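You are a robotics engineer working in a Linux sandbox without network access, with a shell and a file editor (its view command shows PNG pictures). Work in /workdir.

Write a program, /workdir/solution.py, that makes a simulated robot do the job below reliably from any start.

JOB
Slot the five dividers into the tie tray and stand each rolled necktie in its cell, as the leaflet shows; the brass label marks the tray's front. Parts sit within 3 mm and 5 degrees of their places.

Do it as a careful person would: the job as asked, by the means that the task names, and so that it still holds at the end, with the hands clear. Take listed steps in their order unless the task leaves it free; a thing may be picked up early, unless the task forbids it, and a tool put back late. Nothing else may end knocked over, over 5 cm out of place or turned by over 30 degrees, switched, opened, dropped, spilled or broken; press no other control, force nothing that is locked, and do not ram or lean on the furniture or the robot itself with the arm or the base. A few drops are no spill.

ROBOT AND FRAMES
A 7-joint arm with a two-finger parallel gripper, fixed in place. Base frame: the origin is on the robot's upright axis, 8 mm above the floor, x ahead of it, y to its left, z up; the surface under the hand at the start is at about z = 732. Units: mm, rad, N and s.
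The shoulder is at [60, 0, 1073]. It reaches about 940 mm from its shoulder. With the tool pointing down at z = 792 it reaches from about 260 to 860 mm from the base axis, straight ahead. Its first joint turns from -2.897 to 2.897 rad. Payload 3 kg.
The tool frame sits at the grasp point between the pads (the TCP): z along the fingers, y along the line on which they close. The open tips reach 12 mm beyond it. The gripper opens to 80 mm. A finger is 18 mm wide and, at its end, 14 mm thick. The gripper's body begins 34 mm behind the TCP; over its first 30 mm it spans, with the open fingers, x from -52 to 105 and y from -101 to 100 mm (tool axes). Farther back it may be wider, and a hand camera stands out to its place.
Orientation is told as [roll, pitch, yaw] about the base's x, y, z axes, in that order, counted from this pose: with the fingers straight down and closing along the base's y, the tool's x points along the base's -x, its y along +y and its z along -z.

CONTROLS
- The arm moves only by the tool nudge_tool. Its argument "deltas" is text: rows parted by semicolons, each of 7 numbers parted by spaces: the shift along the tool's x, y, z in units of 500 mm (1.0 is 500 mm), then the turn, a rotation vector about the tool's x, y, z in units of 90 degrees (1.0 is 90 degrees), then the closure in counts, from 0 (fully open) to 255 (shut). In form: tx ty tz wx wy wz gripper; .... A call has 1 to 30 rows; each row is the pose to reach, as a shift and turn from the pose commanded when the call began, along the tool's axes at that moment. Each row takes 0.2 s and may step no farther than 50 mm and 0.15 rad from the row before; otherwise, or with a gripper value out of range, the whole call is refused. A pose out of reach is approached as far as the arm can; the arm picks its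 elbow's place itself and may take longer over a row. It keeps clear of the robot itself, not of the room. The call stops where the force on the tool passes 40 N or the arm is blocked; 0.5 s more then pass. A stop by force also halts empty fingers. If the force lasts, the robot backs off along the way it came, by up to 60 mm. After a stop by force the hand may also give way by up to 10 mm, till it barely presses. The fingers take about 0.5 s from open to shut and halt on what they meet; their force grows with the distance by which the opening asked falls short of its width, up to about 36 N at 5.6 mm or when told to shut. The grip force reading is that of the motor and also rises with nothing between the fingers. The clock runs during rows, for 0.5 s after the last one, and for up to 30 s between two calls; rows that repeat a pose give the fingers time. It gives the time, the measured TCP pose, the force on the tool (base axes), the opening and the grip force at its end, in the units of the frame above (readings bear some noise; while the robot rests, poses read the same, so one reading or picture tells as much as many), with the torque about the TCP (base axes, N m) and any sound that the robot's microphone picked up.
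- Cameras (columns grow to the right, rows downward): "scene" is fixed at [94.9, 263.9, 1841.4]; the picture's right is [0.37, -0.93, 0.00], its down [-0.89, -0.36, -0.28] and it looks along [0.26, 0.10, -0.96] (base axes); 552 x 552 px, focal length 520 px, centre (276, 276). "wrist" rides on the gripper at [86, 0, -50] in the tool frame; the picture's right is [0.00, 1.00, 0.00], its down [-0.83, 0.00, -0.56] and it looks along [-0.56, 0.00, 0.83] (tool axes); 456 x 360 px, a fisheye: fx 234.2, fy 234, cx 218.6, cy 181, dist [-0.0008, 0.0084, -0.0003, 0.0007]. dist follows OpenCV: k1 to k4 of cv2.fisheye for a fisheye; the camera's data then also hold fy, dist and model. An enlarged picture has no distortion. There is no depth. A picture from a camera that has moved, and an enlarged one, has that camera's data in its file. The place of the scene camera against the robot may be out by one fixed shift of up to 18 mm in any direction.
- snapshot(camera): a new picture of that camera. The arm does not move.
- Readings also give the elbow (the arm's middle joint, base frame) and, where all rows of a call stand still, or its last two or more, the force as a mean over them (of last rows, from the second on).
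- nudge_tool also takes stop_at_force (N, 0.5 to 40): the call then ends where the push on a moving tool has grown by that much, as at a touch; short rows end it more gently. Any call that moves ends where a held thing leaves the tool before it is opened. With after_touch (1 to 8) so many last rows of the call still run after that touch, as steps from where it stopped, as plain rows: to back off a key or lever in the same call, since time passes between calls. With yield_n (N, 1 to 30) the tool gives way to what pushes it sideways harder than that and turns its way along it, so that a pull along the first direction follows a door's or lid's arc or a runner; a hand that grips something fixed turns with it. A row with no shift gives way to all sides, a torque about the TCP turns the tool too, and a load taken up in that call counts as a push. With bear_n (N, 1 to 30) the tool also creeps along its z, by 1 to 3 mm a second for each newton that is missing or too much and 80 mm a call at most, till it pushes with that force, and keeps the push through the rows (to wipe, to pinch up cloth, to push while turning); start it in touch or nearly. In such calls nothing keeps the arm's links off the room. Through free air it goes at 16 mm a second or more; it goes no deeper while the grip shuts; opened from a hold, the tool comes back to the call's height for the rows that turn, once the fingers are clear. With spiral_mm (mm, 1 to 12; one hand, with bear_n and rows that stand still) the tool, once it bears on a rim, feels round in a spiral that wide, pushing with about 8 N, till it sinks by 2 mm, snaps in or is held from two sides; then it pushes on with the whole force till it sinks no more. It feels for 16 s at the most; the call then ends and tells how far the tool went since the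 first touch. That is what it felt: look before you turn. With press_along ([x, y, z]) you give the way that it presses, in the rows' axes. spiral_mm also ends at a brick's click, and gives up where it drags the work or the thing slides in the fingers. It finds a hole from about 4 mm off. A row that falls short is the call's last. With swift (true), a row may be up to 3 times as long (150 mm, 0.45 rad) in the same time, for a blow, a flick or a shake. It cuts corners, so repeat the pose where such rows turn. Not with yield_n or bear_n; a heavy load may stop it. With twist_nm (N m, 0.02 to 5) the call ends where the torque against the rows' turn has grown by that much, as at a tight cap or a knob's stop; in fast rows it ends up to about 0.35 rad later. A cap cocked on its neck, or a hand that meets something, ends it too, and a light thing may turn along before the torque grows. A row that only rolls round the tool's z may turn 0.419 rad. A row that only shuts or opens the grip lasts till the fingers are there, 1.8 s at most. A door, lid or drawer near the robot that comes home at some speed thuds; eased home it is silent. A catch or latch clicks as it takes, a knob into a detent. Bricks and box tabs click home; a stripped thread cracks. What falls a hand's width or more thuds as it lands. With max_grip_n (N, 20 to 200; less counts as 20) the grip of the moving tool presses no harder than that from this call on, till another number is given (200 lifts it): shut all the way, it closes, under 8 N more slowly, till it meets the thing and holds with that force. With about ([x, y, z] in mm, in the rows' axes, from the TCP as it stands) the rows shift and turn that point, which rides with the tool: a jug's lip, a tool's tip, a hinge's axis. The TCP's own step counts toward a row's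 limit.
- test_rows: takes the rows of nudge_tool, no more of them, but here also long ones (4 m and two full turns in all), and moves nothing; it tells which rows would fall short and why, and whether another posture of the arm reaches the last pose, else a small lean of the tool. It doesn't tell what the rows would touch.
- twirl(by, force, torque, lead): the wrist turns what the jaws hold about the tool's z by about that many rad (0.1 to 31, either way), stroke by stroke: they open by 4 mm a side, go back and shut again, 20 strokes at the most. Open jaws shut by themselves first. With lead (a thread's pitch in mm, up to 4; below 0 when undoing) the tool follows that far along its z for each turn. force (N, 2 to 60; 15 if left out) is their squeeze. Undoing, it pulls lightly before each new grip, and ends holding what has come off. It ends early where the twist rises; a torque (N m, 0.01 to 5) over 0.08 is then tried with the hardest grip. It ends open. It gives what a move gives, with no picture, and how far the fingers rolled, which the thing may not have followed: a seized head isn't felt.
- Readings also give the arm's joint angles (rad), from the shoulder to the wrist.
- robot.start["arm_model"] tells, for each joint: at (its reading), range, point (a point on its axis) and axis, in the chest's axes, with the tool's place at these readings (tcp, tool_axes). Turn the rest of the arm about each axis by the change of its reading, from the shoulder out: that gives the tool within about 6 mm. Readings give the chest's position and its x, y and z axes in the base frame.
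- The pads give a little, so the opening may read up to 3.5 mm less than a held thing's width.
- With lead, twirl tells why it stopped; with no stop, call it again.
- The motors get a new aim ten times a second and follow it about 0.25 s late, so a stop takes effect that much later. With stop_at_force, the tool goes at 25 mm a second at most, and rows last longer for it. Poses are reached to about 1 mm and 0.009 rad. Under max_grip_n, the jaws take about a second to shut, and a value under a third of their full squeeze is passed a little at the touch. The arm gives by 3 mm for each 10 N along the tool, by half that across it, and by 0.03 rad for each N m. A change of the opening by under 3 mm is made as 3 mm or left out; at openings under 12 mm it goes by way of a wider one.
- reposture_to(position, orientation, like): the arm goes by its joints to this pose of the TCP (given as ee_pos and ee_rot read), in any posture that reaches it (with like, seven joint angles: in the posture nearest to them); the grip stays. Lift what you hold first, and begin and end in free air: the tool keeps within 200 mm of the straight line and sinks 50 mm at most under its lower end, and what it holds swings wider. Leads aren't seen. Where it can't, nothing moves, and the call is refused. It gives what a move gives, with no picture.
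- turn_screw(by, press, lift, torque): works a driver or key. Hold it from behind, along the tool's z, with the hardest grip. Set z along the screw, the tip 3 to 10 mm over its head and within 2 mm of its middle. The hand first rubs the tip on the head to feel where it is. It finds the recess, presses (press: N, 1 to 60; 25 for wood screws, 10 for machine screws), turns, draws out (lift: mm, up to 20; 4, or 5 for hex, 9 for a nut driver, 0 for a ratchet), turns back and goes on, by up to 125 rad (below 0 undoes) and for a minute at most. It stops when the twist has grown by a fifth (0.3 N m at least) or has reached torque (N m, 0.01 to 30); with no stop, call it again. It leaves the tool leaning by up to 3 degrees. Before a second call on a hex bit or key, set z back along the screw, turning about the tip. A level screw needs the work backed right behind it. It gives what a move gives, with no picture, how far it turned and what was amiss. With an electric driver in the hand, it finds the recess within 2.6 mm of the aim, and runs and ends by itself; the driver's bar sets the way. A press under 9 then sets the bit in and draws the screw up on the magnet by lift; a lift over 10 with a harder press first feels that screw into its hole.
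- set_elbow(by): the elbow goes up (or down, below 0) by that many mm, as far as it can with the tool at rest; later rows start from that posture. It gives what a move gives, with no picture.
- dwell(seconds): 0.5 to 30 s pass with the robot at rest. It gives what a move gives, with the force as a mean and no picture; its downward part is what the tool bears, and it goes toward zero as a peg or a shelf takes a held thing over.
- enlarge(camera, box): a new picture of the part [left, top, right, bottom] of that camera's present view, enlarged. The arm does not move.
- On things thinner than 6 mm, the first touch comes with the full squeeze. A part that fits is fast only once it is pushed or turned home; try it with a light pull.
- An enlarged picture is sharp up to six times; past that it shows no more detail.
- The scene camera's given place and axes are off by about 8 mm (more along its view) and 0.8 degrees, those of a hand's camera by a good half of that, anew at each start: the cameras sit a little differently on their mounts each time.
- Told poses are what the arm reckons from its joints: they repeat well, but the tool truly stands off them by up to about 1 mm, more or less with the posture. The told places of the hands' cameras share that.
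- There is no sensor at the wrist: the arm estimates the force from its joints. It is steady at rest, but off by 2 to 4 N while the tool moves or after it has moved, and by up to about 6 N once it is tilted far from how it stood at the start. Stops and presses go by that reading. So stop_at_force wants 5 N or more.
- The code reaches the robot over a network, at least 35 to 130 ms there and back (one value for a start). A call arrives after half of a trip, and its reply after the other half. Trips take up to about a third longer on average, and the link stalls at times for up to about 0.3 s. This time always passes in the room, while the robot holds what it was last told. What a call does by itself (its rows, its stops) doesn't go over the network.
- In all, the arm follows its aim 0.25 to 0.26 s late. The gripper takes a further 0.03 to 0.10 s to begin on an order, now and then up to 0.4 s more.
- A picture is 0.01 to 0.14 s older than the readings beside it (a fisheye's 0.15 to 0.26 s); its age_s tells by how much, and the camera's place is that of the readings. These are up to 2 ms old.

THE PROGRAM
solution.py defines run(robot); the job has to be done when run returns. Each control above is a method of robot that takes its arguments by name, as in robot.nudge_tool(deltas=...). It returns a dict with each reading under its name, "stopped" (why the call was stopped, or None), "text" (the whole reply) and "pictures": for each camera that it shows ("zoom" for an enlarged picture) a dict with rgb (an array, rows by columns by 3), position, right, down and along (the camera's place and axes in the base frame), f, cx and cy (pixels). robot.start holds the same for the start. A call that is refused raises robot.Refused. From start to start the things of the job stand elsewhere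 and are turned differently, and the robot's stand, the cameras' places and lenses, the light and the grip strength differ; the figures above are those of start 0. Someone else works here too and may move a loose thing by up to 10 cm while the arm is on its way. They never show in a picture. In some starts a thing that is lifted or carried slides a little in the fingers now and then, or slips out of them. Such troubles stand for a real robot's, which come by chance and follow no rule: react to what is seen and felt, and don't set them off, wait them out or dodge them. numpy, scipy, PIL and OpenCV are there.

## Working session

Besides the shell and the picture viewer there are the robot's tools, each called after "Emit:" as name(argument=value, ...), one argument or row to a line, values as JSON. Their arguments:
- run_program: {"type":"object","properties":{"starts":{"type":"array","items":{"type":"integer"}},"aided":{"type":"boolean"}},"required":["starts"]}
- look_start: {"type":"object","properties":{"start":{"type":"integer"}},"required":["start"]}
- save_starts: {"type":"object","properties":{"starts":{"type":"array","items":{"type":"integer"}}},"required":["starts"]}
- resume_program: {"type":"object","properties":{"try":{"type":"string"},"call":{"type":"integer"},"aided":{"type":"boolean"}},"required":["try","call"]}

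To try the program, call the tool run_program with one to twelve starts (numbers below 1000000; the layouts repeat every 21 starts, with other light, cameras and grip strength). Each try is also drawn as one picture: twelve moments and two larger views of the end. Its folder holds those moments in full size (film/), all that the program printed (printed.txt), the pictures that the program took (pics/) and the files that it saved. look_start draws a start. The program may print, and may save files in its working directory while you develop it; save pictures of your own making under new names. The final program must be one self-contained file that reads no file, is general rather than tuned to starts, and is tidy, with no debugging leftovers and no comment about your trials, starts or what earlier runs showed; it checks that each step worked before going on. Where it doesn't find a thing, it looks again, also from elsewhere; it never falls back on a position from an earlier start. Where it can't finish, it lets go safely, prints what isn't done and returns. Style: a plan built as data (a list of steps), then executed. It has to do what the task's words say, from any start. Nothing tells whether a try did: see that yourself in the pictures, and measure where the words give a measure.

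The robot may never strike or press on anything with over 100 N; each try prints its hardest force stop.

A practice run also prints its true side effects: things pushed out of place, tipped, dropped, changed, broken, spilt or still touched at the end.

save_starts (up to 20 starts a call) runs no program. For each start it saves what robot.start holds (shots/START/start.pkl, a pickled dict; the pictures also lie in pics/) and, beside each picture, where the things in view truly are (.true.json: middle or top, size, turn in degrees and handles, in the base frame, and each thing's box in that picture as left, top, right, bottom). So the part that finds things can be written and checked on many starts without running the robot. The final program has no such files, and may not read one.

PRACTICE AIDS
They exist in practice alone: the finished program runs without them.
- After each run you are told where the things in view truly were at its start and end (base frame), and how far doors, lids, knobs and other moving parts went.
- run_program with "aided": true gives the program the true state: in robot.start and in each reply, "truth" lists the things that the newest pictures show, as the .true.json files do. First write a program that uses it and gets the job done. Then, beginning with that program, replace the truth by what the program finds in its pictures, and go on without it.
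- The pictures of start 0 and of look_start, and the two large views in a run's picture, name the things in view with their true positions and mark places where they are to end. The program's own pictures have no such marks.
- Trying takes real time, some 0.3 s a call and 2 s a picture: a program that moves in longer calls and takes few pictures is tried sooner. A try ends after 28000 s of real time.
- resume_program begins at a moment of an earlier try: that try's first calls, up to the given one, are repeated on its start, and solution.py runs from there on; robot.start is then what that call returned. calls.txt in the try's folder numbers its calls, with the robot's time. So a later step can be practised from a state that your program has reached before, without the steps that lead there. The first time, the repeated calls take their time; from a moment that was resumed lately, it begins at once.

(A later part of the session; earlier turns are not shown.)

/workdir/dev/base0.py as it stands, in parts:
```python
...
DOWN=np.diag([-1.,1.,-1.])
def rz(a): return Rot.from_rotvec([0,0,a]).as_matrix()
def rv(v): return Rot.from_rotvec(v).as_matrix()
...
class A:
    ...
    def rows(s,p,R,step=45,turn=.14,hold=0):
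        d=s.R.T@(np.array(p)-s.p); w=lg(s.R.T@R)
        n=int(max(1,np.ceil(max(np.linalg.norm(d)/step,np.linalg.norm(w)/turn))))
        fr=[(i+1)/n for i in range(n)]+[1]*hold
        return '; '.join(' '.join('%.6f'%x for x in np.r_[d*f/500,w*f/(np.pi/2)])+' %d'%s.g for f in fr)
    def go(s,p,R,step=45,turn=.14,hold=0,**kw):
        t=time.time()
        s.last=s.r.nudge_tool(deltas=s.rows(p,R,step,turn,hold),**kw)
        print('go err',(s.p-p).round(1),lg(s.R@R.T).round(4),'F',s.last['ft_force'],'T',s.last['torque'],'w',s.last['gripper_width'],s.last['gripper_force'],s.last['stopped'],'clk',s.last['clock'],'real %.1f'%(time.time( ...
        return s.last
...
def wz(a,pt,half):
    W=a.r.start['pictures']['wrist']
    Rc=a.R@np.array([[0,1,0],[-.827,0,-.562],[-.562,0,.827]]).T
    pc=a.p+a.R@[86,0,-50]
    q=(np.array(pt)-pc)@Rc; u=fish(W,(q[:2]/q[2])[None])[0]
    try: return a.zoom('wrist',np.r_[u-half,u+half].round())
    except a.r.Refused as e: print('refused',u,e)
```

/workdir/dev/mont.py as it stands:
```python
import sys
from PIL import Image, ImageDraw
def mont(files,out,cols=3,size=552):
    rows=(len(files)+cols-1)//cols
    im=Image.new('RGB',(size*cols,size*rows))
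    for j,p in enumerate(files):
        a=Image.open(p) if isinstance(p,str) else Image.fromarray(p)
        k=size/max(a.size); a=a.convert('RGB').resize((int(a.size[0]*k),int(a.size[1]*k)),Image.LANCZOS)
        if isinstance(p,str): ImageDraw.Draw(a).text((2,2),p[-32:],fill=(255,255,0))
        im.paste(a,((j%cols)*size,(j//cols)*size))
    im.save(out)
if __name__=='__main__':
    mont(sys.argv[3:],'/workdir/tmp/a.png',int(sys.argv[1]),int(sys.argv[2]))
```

```bash
cd /workdir; grep '^@' runs/006_start13/printed.txt; python3 dev/mont.py 3 600 $(ls runs/006_start13/pics/*.png | tail -n +3 | head -9)
```

```text
@ zero [0.  0.1 0.3] [-1.5 -1.3  2.9] [0.48, 0.527, 0.326, 1.981, -0.264, 0.674, 0.271] [1.1, 0.7, 1.7] 4.6
@ zero [0.  0.1 0.3] [-1.5 -1.3  2.9] [0.48, 0.529, 0.326, 1.979, -0.264, 0.674, 0.271] [1.1, 0.7, 1.7] 5.4
@ zero [0.  0.1 0.3] [-1.5 -1.3  2.9] [0.48, 0.527, 0.326, 1.979, -0.264, 0.674, 0.271] [1.1, 0.7, 1.6] 6.2
@ zero [0.  0.1 0.3] [-1.5 -1.3  2.9] [0.48, 0.529, 0.326, 1.979, -0.264, 0.674, 0.271] [1.1, 0.7, 1.7] 6.9
@ dwell [0.  0.1 0.3] [-1.5 -1.3  2.9] [0.48, 0.529, 0.326, 1.979, -0.264, 0.674, 0.271] [1.1, 0.7, 1.7] 9.5
@ dwell [0.  0.1 0.3] [-1.5 -1.3  2.9] [0.48, 0.527, 0.326, 1.979, -0.264, 0.674, 0.271] [1.1, 0.7, 1.7] 12.0
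@ yaw-1 [0.  0.1 0.3] [-1.5 -1.3  2.9] [0.48, 0.529, 0.326, 1.979, -0.264, 0.674, 0.271] [1.1, 0.7, 1.7] 12.8
@ yaw-1 [0.  0.1 0.3] [-1.5 -1.3  2.9] [0.48, 0.529, 0.326, 1.979, -0.264, 0.674, 0.271] [1.1, 0.7, 1.7] 13.5
@ yaw-1 [0.  0.1 0.3] [-1.5 -1.3  2.9] [0.48, 0.527, 0.326, 1.979, -0.264, 0.674, 0.271] [1.1, 0.7, 1.7] 14.3
@ yaw-1 [0.  0.1 0.3] [-1.5 -1.3  2.9] [0.48, 0.529, 0.326, 1.979, -0.264, 0.674, 0.271] [1.1, 0.7, 1.6] 15.1
@ yaw-1 [0.  0.1 0.3] [-1.5 -1.3  2.9] [0.48, 0.529, 0.326, 1.979, -0.264, 0.674, 0.271] [1.1, 0.7, 1.7] 15.8
@ yaw-1 [0.  0.1 0.3] [-1.5 -1.3  2.9] [0.48, 0.527, 0.326, 1.979, -0.264, 0.674, 0.271] [1.1, 0.7, 1.7] 16.6
@ yaw-1 [0.  0.1 0.3] [-1.5 -1.3  2.9] [0.48, 0.529, 0.326, 1.979, -0.264, 0.674, 0.271] [1.1, 0.7, 1.7] 17.3
@ yaw-1 [0.  0.1 0.2] [-1.5 -1.3 -7.1] [0.48, 0.527, 0.325, 1.979, -0.262, 0.674, 0.279] [0.5, 0.3, 1.2] 18.1
@ yaw+1 [0.  0.1 0.3] [-1.5 -1.3 -5.1] [0.48, 0.527, 0.325, 1.979, -0.262, 0.674, 0.279] [0.4, 0.3, 1.3] 18.9
@ yaw+1 [0.  0.1 0.3] [-1.5 -1.3 -5.1] [0.48, 0.527, 0.325, 1.979, -0.262, 0.674, 0.279] [0.4, 0.3, 1.2] 19.6
@ yaw+1 [0.  0.1 0.3] [-1.5 -1.3 -5.1] [0.48, 0.527, 0.325, 1.979, -0.262, 0.674, 0.279] [0.4, 0.3, 1.2] 20.4
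@ yaw+1 [0.  0.1 0.3] [-1.5 -1.3  2.9] [0.48, 0.527, 0.326, 1.979, -0.264, 0.674, 0.271] [-0.8, -0.3, 0.2] 21.1
@ yaw+1 [0.  0.1 0.2] [-1.5 -1.3  2.9] [0.48, 0.529, 0.326, 1.979, -0.264, 0.674, 0.271] [-0.8, -0.3, 0.2] 21.9
@ yaw+1 [0.  0.1 0.3] [-1.5 -1.3  2.9] [0.48, 0.529, 0.326, 1.979, -0.264, 0.674, 0.271] [-0.8, -0.3, 0.2] 22.7
@ yaw+1 [0.  0.1 0.3] [-1.5 -1.3  2.9] [0.48, 0.529, 0.326, 1.979, -0.264, 0.674, 0.271] [-0.8, -0.4, 0.2] 23.4
@ yaw+1 [0.  0.1 0.3] [-1.5 -1.3  2.9] [0.48, 0.529, 0.326, 1.979, -0.264, 0.674, 0.271] [-0.8, -0.3, 0.2] 24.2
@ yaw+1 [0.  0.1 0.3] [-1.5 -1.3  2.9] [0.48, 0.529, 0.326, 1.979, -0.264, 0.674, 0.271] [-0.8, -0.3, 0.2] 24.9
@ yaw+1 [0.  0.1 0.3] [-1.5 -1.3  2.9] [0.48, 0.529, 0.326, 1.979, -0.264, 0.674, 0.271] [-0.8, -0.3, 0.2] 25.7
@ x+1 [0.  0.1 0.3] [-1.5 -1.3  2.9] [0.48, 0.529, 0.326, 1.979, -0.264, 0.674, 0.271] [-0.8, -0.3, 0.2] 26.5
@ x+1 [0.  0.1 0.3] [-1.5 -1.3  2.9] [0.48, 0.529, 0.326, 1.979, -0.264, 0.674, 0.271] [-0.8, -0.3, 0.2] 27.2
@ x+1 [1.4 0.2 0.1] [-1.5 -1.3  2.9] [0.478, 0.531, 0.326, 1.976, -0.264, 0.675, 0.269] [-0.3, 0.4, 0.4] 28.0
@ x+1 [1.4 0.2 0.3] [-1.5 -1.3  2.9] [0.478, 0.531, 0.326, 1.976, -0.264, 0.675, 0.269] [-0.3, 0.4, 0.4] 28.7
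@ x+1 [1.4 0.2 0.3] [-1.5 -1.3  2.9] [0.478, 0.531, 0.326, 1.976, -0.264, 0.675, 0.269] [-0.3, 0.4, 0.4] 29.5
@ x+1 [1.4 0.2 0.2] [-1.5 -1.3  2.9] [0.478, 0.531, 0.326, 1.976, -0.264, 0.675, 0.269] [-0.3, 0.4, 0.4] 30.3
@ x+1 [1.4 0.2 0.3] [-1.5 -1.3  2.9] [0.478, 0.531, 0.326, 1.976, -0.264, 0.675, 0.269] [-0.3, 0.4, 0.4] 31.0
@ x+1 [ 2.1 -0.5  0.2] [-1.5 -1.3  1.9] [0.476, 0.531, 0.326, 1.977, -0.264, 0.675, 0.267] [-0.9, 0.9, -0.6] 31.8
@ x-1 [ 2.1 -0.4  0.3] [-1.5 -1.3  3.9] [0.476, 0.531, 0.326, 1.976, -0.264, 0.675, 0.267] [-0.9, 1.0, -0.6] 32.5
@ x-1 [1.3 0.2 0.2] [-1.5 -1.3  3.9] [0.478, 0.531, 0.326, 1.976, -0.264, 0.675, 0.269] [1.0, 1.5, -0.3] 33.3
@ x-1 [1.4 0.2 0.1] [-1.5 -1.3  3.9] [0.478, 0.531, 0.326, 1.976, -0.264, 0.675, 0.269] [1.0, 1.5, -0.2] 34.1
@ x-1 [1.4 0.2 0.1] [-1.5 -1.3  3.9] [0.478, 0.531, 0.326, 1.976, -0.264, 0.675, 0.269] [0.9, 1.5, -0.3] 34.8
@ x-1 [1.4 0.2 0.1] [-1.5 -1.3  3.9] [0.478, 0.531, 0.326, 1.976, -0.264, 0.675, 0.269] [0.9, 1.5, -0.3] 35.6
@ x-1 [1.4 0.2 0.1] [-1.5 -1.3  3.9] [0.478, 0.531, 0.326, 1.976, -0.264, 0.675, 0.269] [0.9, 1.5, -0.3] 36.3
@ x-1 [0.1 0.4 0. ] [-1.5 -1.3  3.9] [0.48, 0.527, 0.326, 1.981, -0.264, 0.674, 0.271] [0.6, 0.5, -0.4] 37.1
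@ x-1 [ 0.1  0.3 -0.1] [-1.5 -1.3  3.9] [0.48, 0.529, 0.326, 1.981, -0.264, 0.674, 0.271] [0.6, 0.4, -0.3] 38.0
@ x-1 [ 0.1  0.3 -0.1] [-1.5 -1.3  3.9] [0.48, 0.529, 0.326, 1.981, -0.264, 0.674, 0.271] [0.6, 0.5, -0.3] 38.8
@ x-1 [ 0.1  0.3 -0.1] [-1.5 -1.3  3.9] [0.48, 0.527, 0.326, 1.981, -0.264, 0.674, 0.271] [0.6, 0.5, -0.4] 39.5
@ servo [ 0.1  0.3 -0.1] [-1.5 -1.3  3.9] [0.48, 0.527, 0.326, 1.981, -0.264, 0.674, 0.271] [0.5, 0.5, -0.3] 40.3
@ servo [ 0.1  0.3 -0.1] [-1.5 -1.3  3.9] [0.48, 0.527, 0.326, 1.981, -0.264, 0.674, 0.271] [0.5, 0.5, -0.4] 41.0
@ servo [-0.9 -0.4  0.2] [5.4 4.5 3.9] [0.471, 0.525, 0.332, 1.984, -0.255, 0.67, 0.262] [0.6, 0.9, -0.1] 41.8
@ servo [ 0.   0.2 -0.1] [4.1 6.  3.9] [0.473, 0.529, 0.332, 1.981, -0.255, 0.672, 0.262] [0.4, 0.6, -0.5] 42.5
@ servo [ 0.   0.3 -0.1] [-1.5 -1.3  3.9] [0.48, 0.529, 0.326, 1.979, -0.264, 0.675, 0.271] [0.5, 0.8, 0.2] 43.3
@ servo [0.  0.3 0. ] [-1.5 -1.3 -7.1] [0.482, 0.527, 0.325, 1.979, -0.262, 0.674, 0.279] [0.6, 0.6, 0.2] 44.1
@ servo [0.  0.3 0. ] [-1.5 -1.3 -5.1] [0.482, 0.527, 0.325, 1.979, -0.262, 0.674, 0.278] [0.6, 0.6, 0.2] 44.8
@ servo [-0.9 -0.3  0.3] [-1.5 -1.3  3.9] [0.478, 0.525, 0.326, 1.984, -0.264, 0.672, 0.271] [0.6, -0.8, 0.6] 45.6
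@ servo [ 0.5 -0.5  0.1] [-1.5 -1.3  3.9] [0.478, 0.527, 0.326, 1.979, -0.264, 0.675, 0.269] [-0.5, 0.0, -0.7] 46.4
@ servo [0.1 0.2 0.2] [-1.5 -1.3  3.9] [0.48, 0.527, 0.326, 1.979, -0.264, 0.675, 0.271] [0.4, -0.3, -1.5] 47.1
@ servo [0.1 0.2 0.2] [ 5.4  4.5 -5.1] [0.473, 0.529, 0.33, 1.981, -0.253, 0.672, 0.269] [-0.5, 0.3, -0.2] 47.9
@ servo [0.  0.2 0. ] [-1.5 -1.3 -7.1] [0.482, 0.527, 0.325, 1.979, -0.262, 0.674, 0.279] [0.2, 0.4, -0.9] 48.6
@ servo [ 0.4 -0.2  0.1] [-1.5 -1.3  3.9] [0.478, 0.527, 0.326, 1.981, -0.264, 0.674, 0.271] [0.0, -0.1, -0.1] 49.4
@ servo [ 0.4 -0.2  0. ] [-0.8 -0.6  1.9] [0.478, 0.529, 0.326, 1.981, -0.264, 0.674, 0.271] [0.0, -0.1, -0.2] 50.2
```

View /workdir/tmp/a.png

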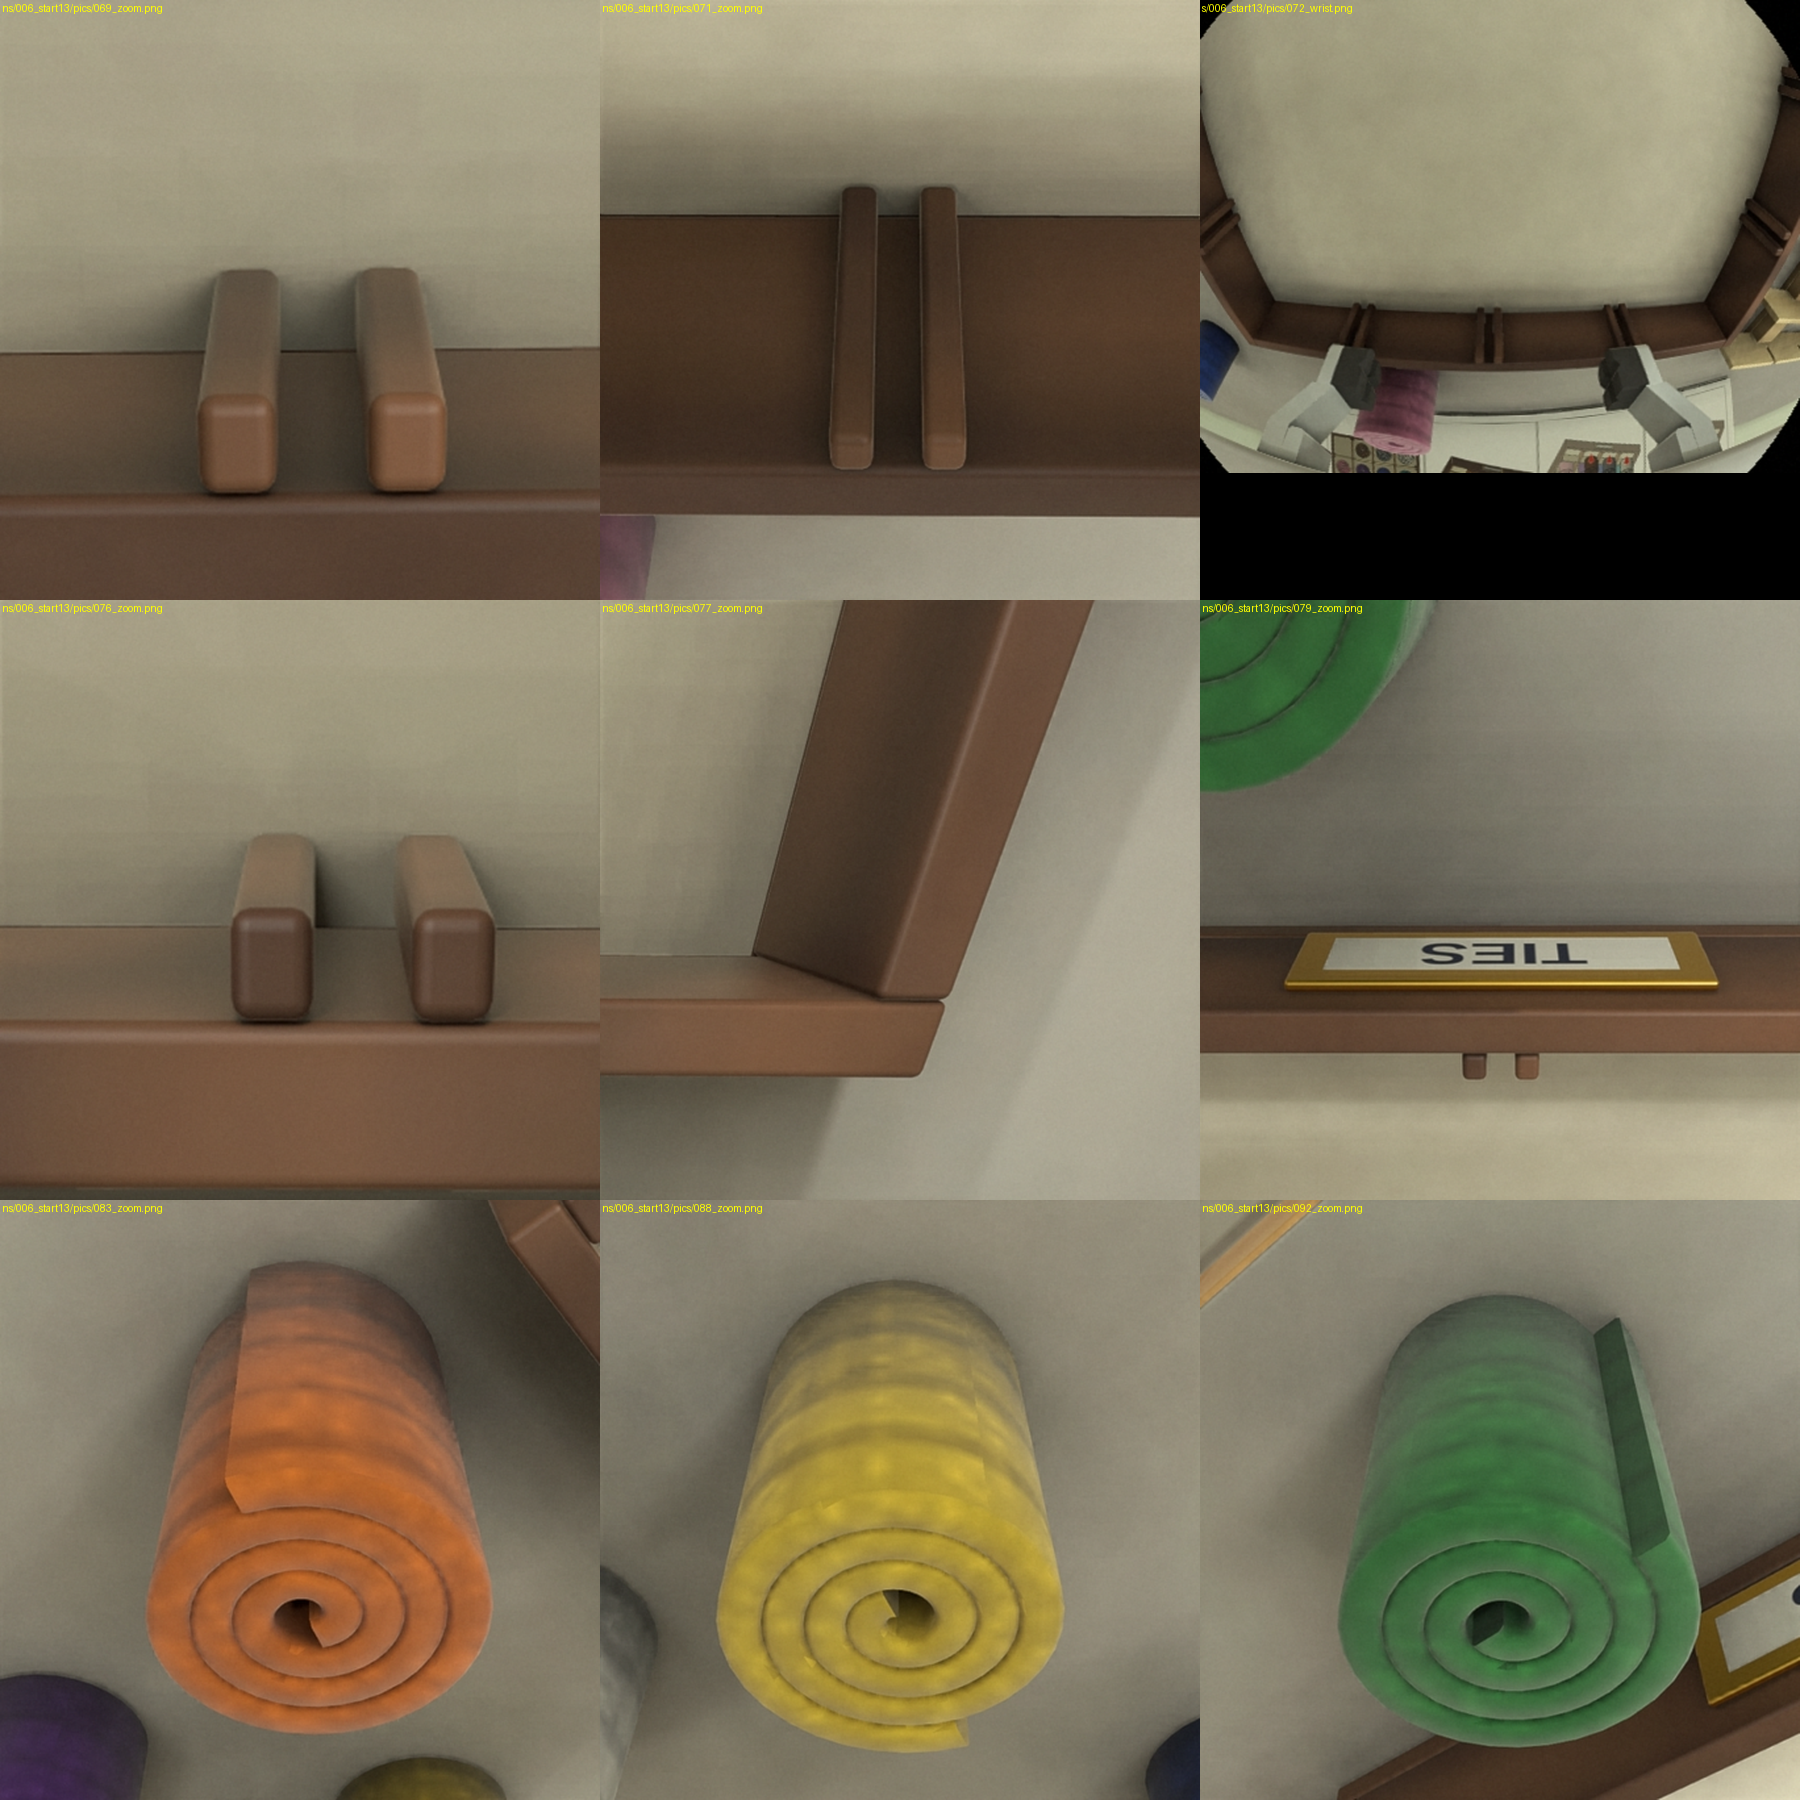

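```bash
cd /workdir
cat dev/base0.py > solution.py; cat >> solution.py <<'E'
def run(robot):
    a=A(robot); T=robot.start['truth']
    tray=T[0]; c=np.array(tray['centre']); y=np.radians(tray['yaw']); Rt=rz(y)
    R=rz(y+np.pi)@DOWN
    a.go(c+[0,0,200],R)
    # reach tests
    az=0.5
    a.go([60+650*np.cos(az),650*np.sin(az),950],rz(az+2.0)@DOWN)
    a.go([60+650*np.cos(az),650*np.sin(az),950],rz(az+np.pi)@DOWN)
    for tilt in (0,10,20,30,40,45,50,55):
        lo,hi=760,920
        RR=rz(az)@rv([0,-np.radians(tilt),0])@rz(np.pi)@DOWN
        for i in range(6):
            r=(lo+hi)/2
            t=robot.test_rows(deltas=a.rows([60+r*np.cos(az),r*np.sin(az),785],RR))['text']
            if 'short' in t and 'would fall' in t: hi=r; msg=t
            else: lo=r; ok=t
        print('@reach',tilt,lo,ok,msg)
    a.go(c+[0,0,200],rz(az+1.5)@DOWN)
    a.g=255
    a.go(c+Rt@[100,0,100],R)
    a.go(c+Rt@[110,0,15],R)
    for x in range(120,134,2):
        a.go(c+Rt@[x,0,15],R,stop_at_force=15); print('@',Rt.T@(a.p-c),Rt.T@a.last['ft_force'])
    a.go(c+Rt@[110,0,15],R)
    a.go(c+Rt@[110,0,150],R)
    d=T[3]; dc=np.array(d['centre']); y=np.radians(d['yaw']); Rd=rz(y); R=rz(y+np.pi)@DOWN
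    a.g=180
    a.go(dc+[0,0,150],R); a.go(dc+[0,0,40],R); a.go(dc+[0,0,13],R,stop_at_force=10)
    a.g=255; a.go(dc+[0,0,13],R,hold=3)
    for x in range(2,22,4):
        a.go(dc+Rd@[0,-x,13],R,stop_at_force=15); print('@',Rd.T@(a.p-dc),Rd.T@a.last['ft_force'],a.last['stopped'],a.last['gripper_width'])
        if a.last['stopped']: break
    a.g=180; a.go(a.p,R,hold=3); a.go(a.p+[0,0,100],R)
    a.g=0; R=rz(y+np.pi/2)@DOWN
    a.go(dc+Rd@[0,-20,60],R); robot.snapshot(camera='wrist'); wz(a,dc+Rd@[60,-10,0],70)
    a.go(dc+Rd@[30,105,60],R); robot.snapshot(camera='wrist'); wz(a,dc+Rd@[60,135,0],60)
    R=rz(y+np.pi)@DOWN
    a.go(dc+Rd@[100,0,45],R); robot.snapshot(camera='wrist'); wz(a,dc+Rd@[80,0,-5],70)
E
```

```text
(no output)
```

Emit:
run_program(
  starts=[20],
  aided=true,
)

```text
start 20: the program ran to its end; ended at 52 s after 83 calls; force stops 0; side effects: none; picture: runs/007_start20/film.png
truly, at the start (base frame, mm): tie tray middle [429.0, 459.0, 752.0], turned -148.0 degrees; long divider middle [302.0, 788.0, 755.0], turned -29.0 degrees; long divider middle [326.0, 830.0, 755.0], turned -29.0 degrees; short divider middle [233.0, 662.0, 755.0], turned -29.0 degrees; short divider middle [256.0, 704.0, 755.0], turned -29.0 degrees; short divider middle [279.0, 746.0, 755.0], turned -29.0 degrees; rolled necktie middle [657.0, 262.0, 763.0], turned 39.0 degrees; rolled necktie middle [646.0, -11.0, 763.0], turned 175.0 degrees; rolled necktie middle [832.0, 438.0, 763.0], turned -7.0 degrees; rolled necktie middle [469.0, 214.0, 763.0], turned 153.0 degrees; rolled necktie middle [594.0, 193.0, 763.0], turned -19.0 degrees; rolled necktie middle [609.0, 94.0, 763.0], turned 98.0 degrees; rolled necktie middle [543.0, 284.0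, 763.0], turned -20.0 degrees; rolled necktie middle [712.0, 52.0, 763.0], turned 69.0 degrees; rolled necktie middle [517.0, 136.0, 763.0], turned -27.0 degrees; rolled necktie middle [802.0, 117.0, 763.0], turned -38.0 degrees
truly, at the end (base frame, mm): tie tray middle [423.0, 455.0, 752.0], turned -148.0 degrees; long divider middle [295.0, 773.0, 755.0], turned -29.0 degrees; long divider middle [318.0, 815.0, 755.0], turned -29.0 degrees; short divider middle [225.0, 646.0, 755.0], turned -29.0 degrees; short divider middle [248.0, 689.0, 755.0], turned -29.0 degrees; short divider middle [271.0, 731.0, 755.0], turned -29.0 degrees; rolled necktie middle [657.0, 262.0, 763.0], turned 39.0 degrees; rolled necktie middle [646.0, -11.0, 763.0], turned 175.0 degrees; rolled necktie middle [832.0, 438.0, 763.0], turned -7.0 degrees; rolled necktie middle [469.0, 214.0, 763.0], turned 153.0 degrees; rolled necktie middle [594.0, 193.0, 763.0], turned -19.0 degrees; rolled necktie middle [609.0, 94.0, 763.0], turned 98.0 degrees; rolled necktie middle [543.0, 284.0, 763.0], turned -20.0 degrees; rolled necktie middle [712.0, 52.0, 763.0], turned 69.0 degrees; rolled necktie middle [517.0, 136.0, 763.0], turned -27.0 degrees; rolled necktie middle [802.0, 117.0, 763.0], turned -38.0 degrees
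79 -0.0004] F [1.0, 1.0, 0.7] T [0.03, 0.26, 0.15] w 3.4 26.1 None clk 39.3 real 1.1 [] [1.18, 0.822, 0.152, 1.674, -0.192, 0.653, -1.199]
@ [  0.38851689 -10.18916359  13.        ] [0.38981009 1.35942933 0.7       ] None 3.4
go err [-0.4 -0.1 -0.2] [ 0.0027  0.0008 -0.0004] F [0.3, 0.9, 0.5] T [0.11, 0.14, 0.12] w 3.4 26.2 None clk 40.1 real 1.2 [] [1.176, 0.817, 0.157, 1.686, -0.187, 0.653, -1.203]
@ [ -0.33410356 -14.24845166  12.8       ] [-0.17394275  0.93260062  0.5       ] None 3.4
go err [0.1 0.9 0. ] [-0.005  -0.0007  0.0005] F [0.4, 2.4, 0.7] T [-0.1, 0.08, 0.07] w 3.4 25.7 None clk 40.9 real 1.1 [] [1.178, 0.81, 0.155, 1.695, -0.19, 0.656, -1.197]
@ [ -0.3465471 -17.1137344  13.       ] [-0.81369521  2.29301115  0.7       ] None 3.4
go err [-0.1 -0.1  0. ] [ 0.0032  0.0017 -0.0005] F [0.0, 1.0, 0.9] T [-0.15, 0.03, 0.13] w 23.5 0.1 None clk 42.3 real 0.7 [] [1.175, 0.808, 0.159, 1.702, -0.188, 0.644, -1.201]
go err [ 0.4 -0.1 -0.4] [-0.0029  0.005  -0.0004] F [-0.5, 1.1, 1.1] T [-0.07, 0.0, 0.14] w 23.5 0.1 None clk 43.5 real 0.4 [] [1.159, 0.62, 0.182, 1.735, -0.138, 0.806, -1.232]
go err [ 0.4 -0.2  0.5] [-0.0007 -0.0053  0.0033] F [-1.0, 0.7, 0.5] T [-0.08, -0.24, 0.12] w 79.9 0.1 None clk 46.6 real 0.9 [] [1.431, 0.7, -0.119, 1.744, 0.11, 0.705, 0.19]
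zoom wrist [ 58. 137. 198. 277.] (456, 456, 3) {'position': array([182.2, 569.3, 865.3]), 'right': array([-0.8743,  0.4854, -0.005 ]), 'down': array([0.3983, 0.7233, 0.5641]), 'along': array([ 0.2774,  0.4912, -0.8257]), 'f': 577.8, 'cx': 506.9, 'cy': 141.7, 'age_s': 0.228} real 0.4
go err [-0.   0.1  0.2] [-0.002   0.0068  0.0013] F [-0.7, -0.7, 1.2] T [0.0, -0.14, -0.09] w 79.9 0.1 None clk 48.1 real 0.4 [] [1.299, 1.107, -0.098, 0.984, 0.106, 1.059, 0.136]
zoom wrist [114. 171. 234. 291.] (456, 456, 3) {'position': array([269.3, 664.5, 864.5]), 'right': array([-0.8748,  0.4844,  0.0047]), 'down': array([0.4037, 0.7237, 0.5597]), 'along': array([ 0.2677,  0.4915, -0.8286]), 'f': 767.4, 'cx': 400.4, 'cy': 35.0, 'age_s': 0.222} real 0.5
go err [-0.3 -0.1 -0.3] [ 0.0047 -0.006  -0.0004] F [-0.6, 1.1, 0.5] T [0.02, 0.02, -0.05] w 79.9 0.1 None clk 51.4 real 1.0 [] [1.018, 0.738, 0.166, 1.733, -0.183, 0.679, -1.353]
zoom wrist [149. 162. 289. 302.] (456, 456, 3) {'position': array([394.9, 571.5, 849.6]), 'right': array([-0.4883, -0.8726, -0.0063]), 'down': array([-0.7244,  0.4013,  0.5605]), 'along': array([-0.4866,  0.2783, -0.8282]), 'f': 670.8, 'cx': 226.3, 'cy': 58.6, 'age_s': 0.198} real 0.4
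```

```bash
cd /workdir; grep '^@' runs/007_start20/printed.txt | cut -c1-260; python3 dev/mont.py 3 560 $(ls runs/007_start20/pics/*.png | tail -n +3 | head -9)
```

```text
@reach 0 805.0 every row is in reach would fall short: row 6 (row 6: the arm is stretched; short by 6.0 mm and 0.0 rad; no clear posture reaches the last pose from here; it does with the tool turned by [0.506, -0.157, 0.0] rad about the base axes)
@reach 10 837.5 every row is in reach would fall short: row 6 (row 6: the arm is stretched; short by 7.0 mm and 0.0 rad; no clear posture reaches the last pose from here; it does with the tool turned by [0.244, -0.454, 0.0] rad about the base axes)
@reach 20 862.5 every row is in reach would fall short: row 7 (row 7: the arm is stretched; short by 4.0 mm and 0.0 rad; no clear posture reaches the last pose from here)
@reach 30 882.5 every row is in reach would fall short: row 7 (row 7: the arm is stretched; short by 3.0 mm and 0.0 rad; no clear posture reaches the last pose from here)
@reach 40 897.5 every row is in reach would fall short: row 7 (row 7: the arm is stretched; short by 5.0 mm and 0.017 rad; no clear posture reaches the last pose from here)
@reach 45 900.0 every row is in reach would fall short: row 7 (row 7: the arm is stretched; short by 4.0 mm and 0.017 rad; no clear posture reaches the last pose from here)
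@reach 50 900.0 every row is in reach would fall short: row 7 (row 7: the arm is stretched; short by 3.0 mm and 0.0 rad; no clear posture reaches the last pose from here)
@reach 55 900.0 every row is in reach would fall short: row 7 (row 7: the arm is stretched; short by 4.0 mm and 0.017 rad; no clear posture reaches the last pose from here)
@ [121.08354336   0.15977607  14.9       ] [ 0.3817546  -1.65356083  0.4       ]
@ [122.0375753   -0.20053357  15.2       ] [ 0.12734017 -1.49458505  0.7       ]
@ [123.79720863  -0.59256746  15.        ] [ 0.29694979 -1.60056891  0.7       ]
@ [125.33406313   0.92337391  14.9       ] [-1.3248868  -1.17672213  1.1       ]
@ [128.45057341  -0.31653081  14.9       ] [-1.70646412 -1.40995752  0.9       ]
@ [130.06177615  -0.3799793   15.1       ] [-1.99278007 -0.16978689  1.2       ]
@ [131.810687    0.5317832  15.2      ] [-1.46268353 -1.20853501  0.9       ]
@ [-0.13790532 -2.02014408 12.7       ] [-0.30038573  0.74817673  0.8       ] None 3.4
@ [-0.326254   -6.01195129 13.3       ] [-0.07698082  0.75767668  0.9       ] None 3.4
@ [  0.38851689 -10.18916359  13.        ] [0.38981009 1.35942933 0.7       ] None 3.4
@ [ -0.33410356 -14.24845166  12.8       ] [-0.17394275  0.93260062  0.5       ] None 3.4
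@ [ -0.3465471 -17.1137344  13.       ] [-0.81369521  2.29301115  0.7       ] None 3.4
```

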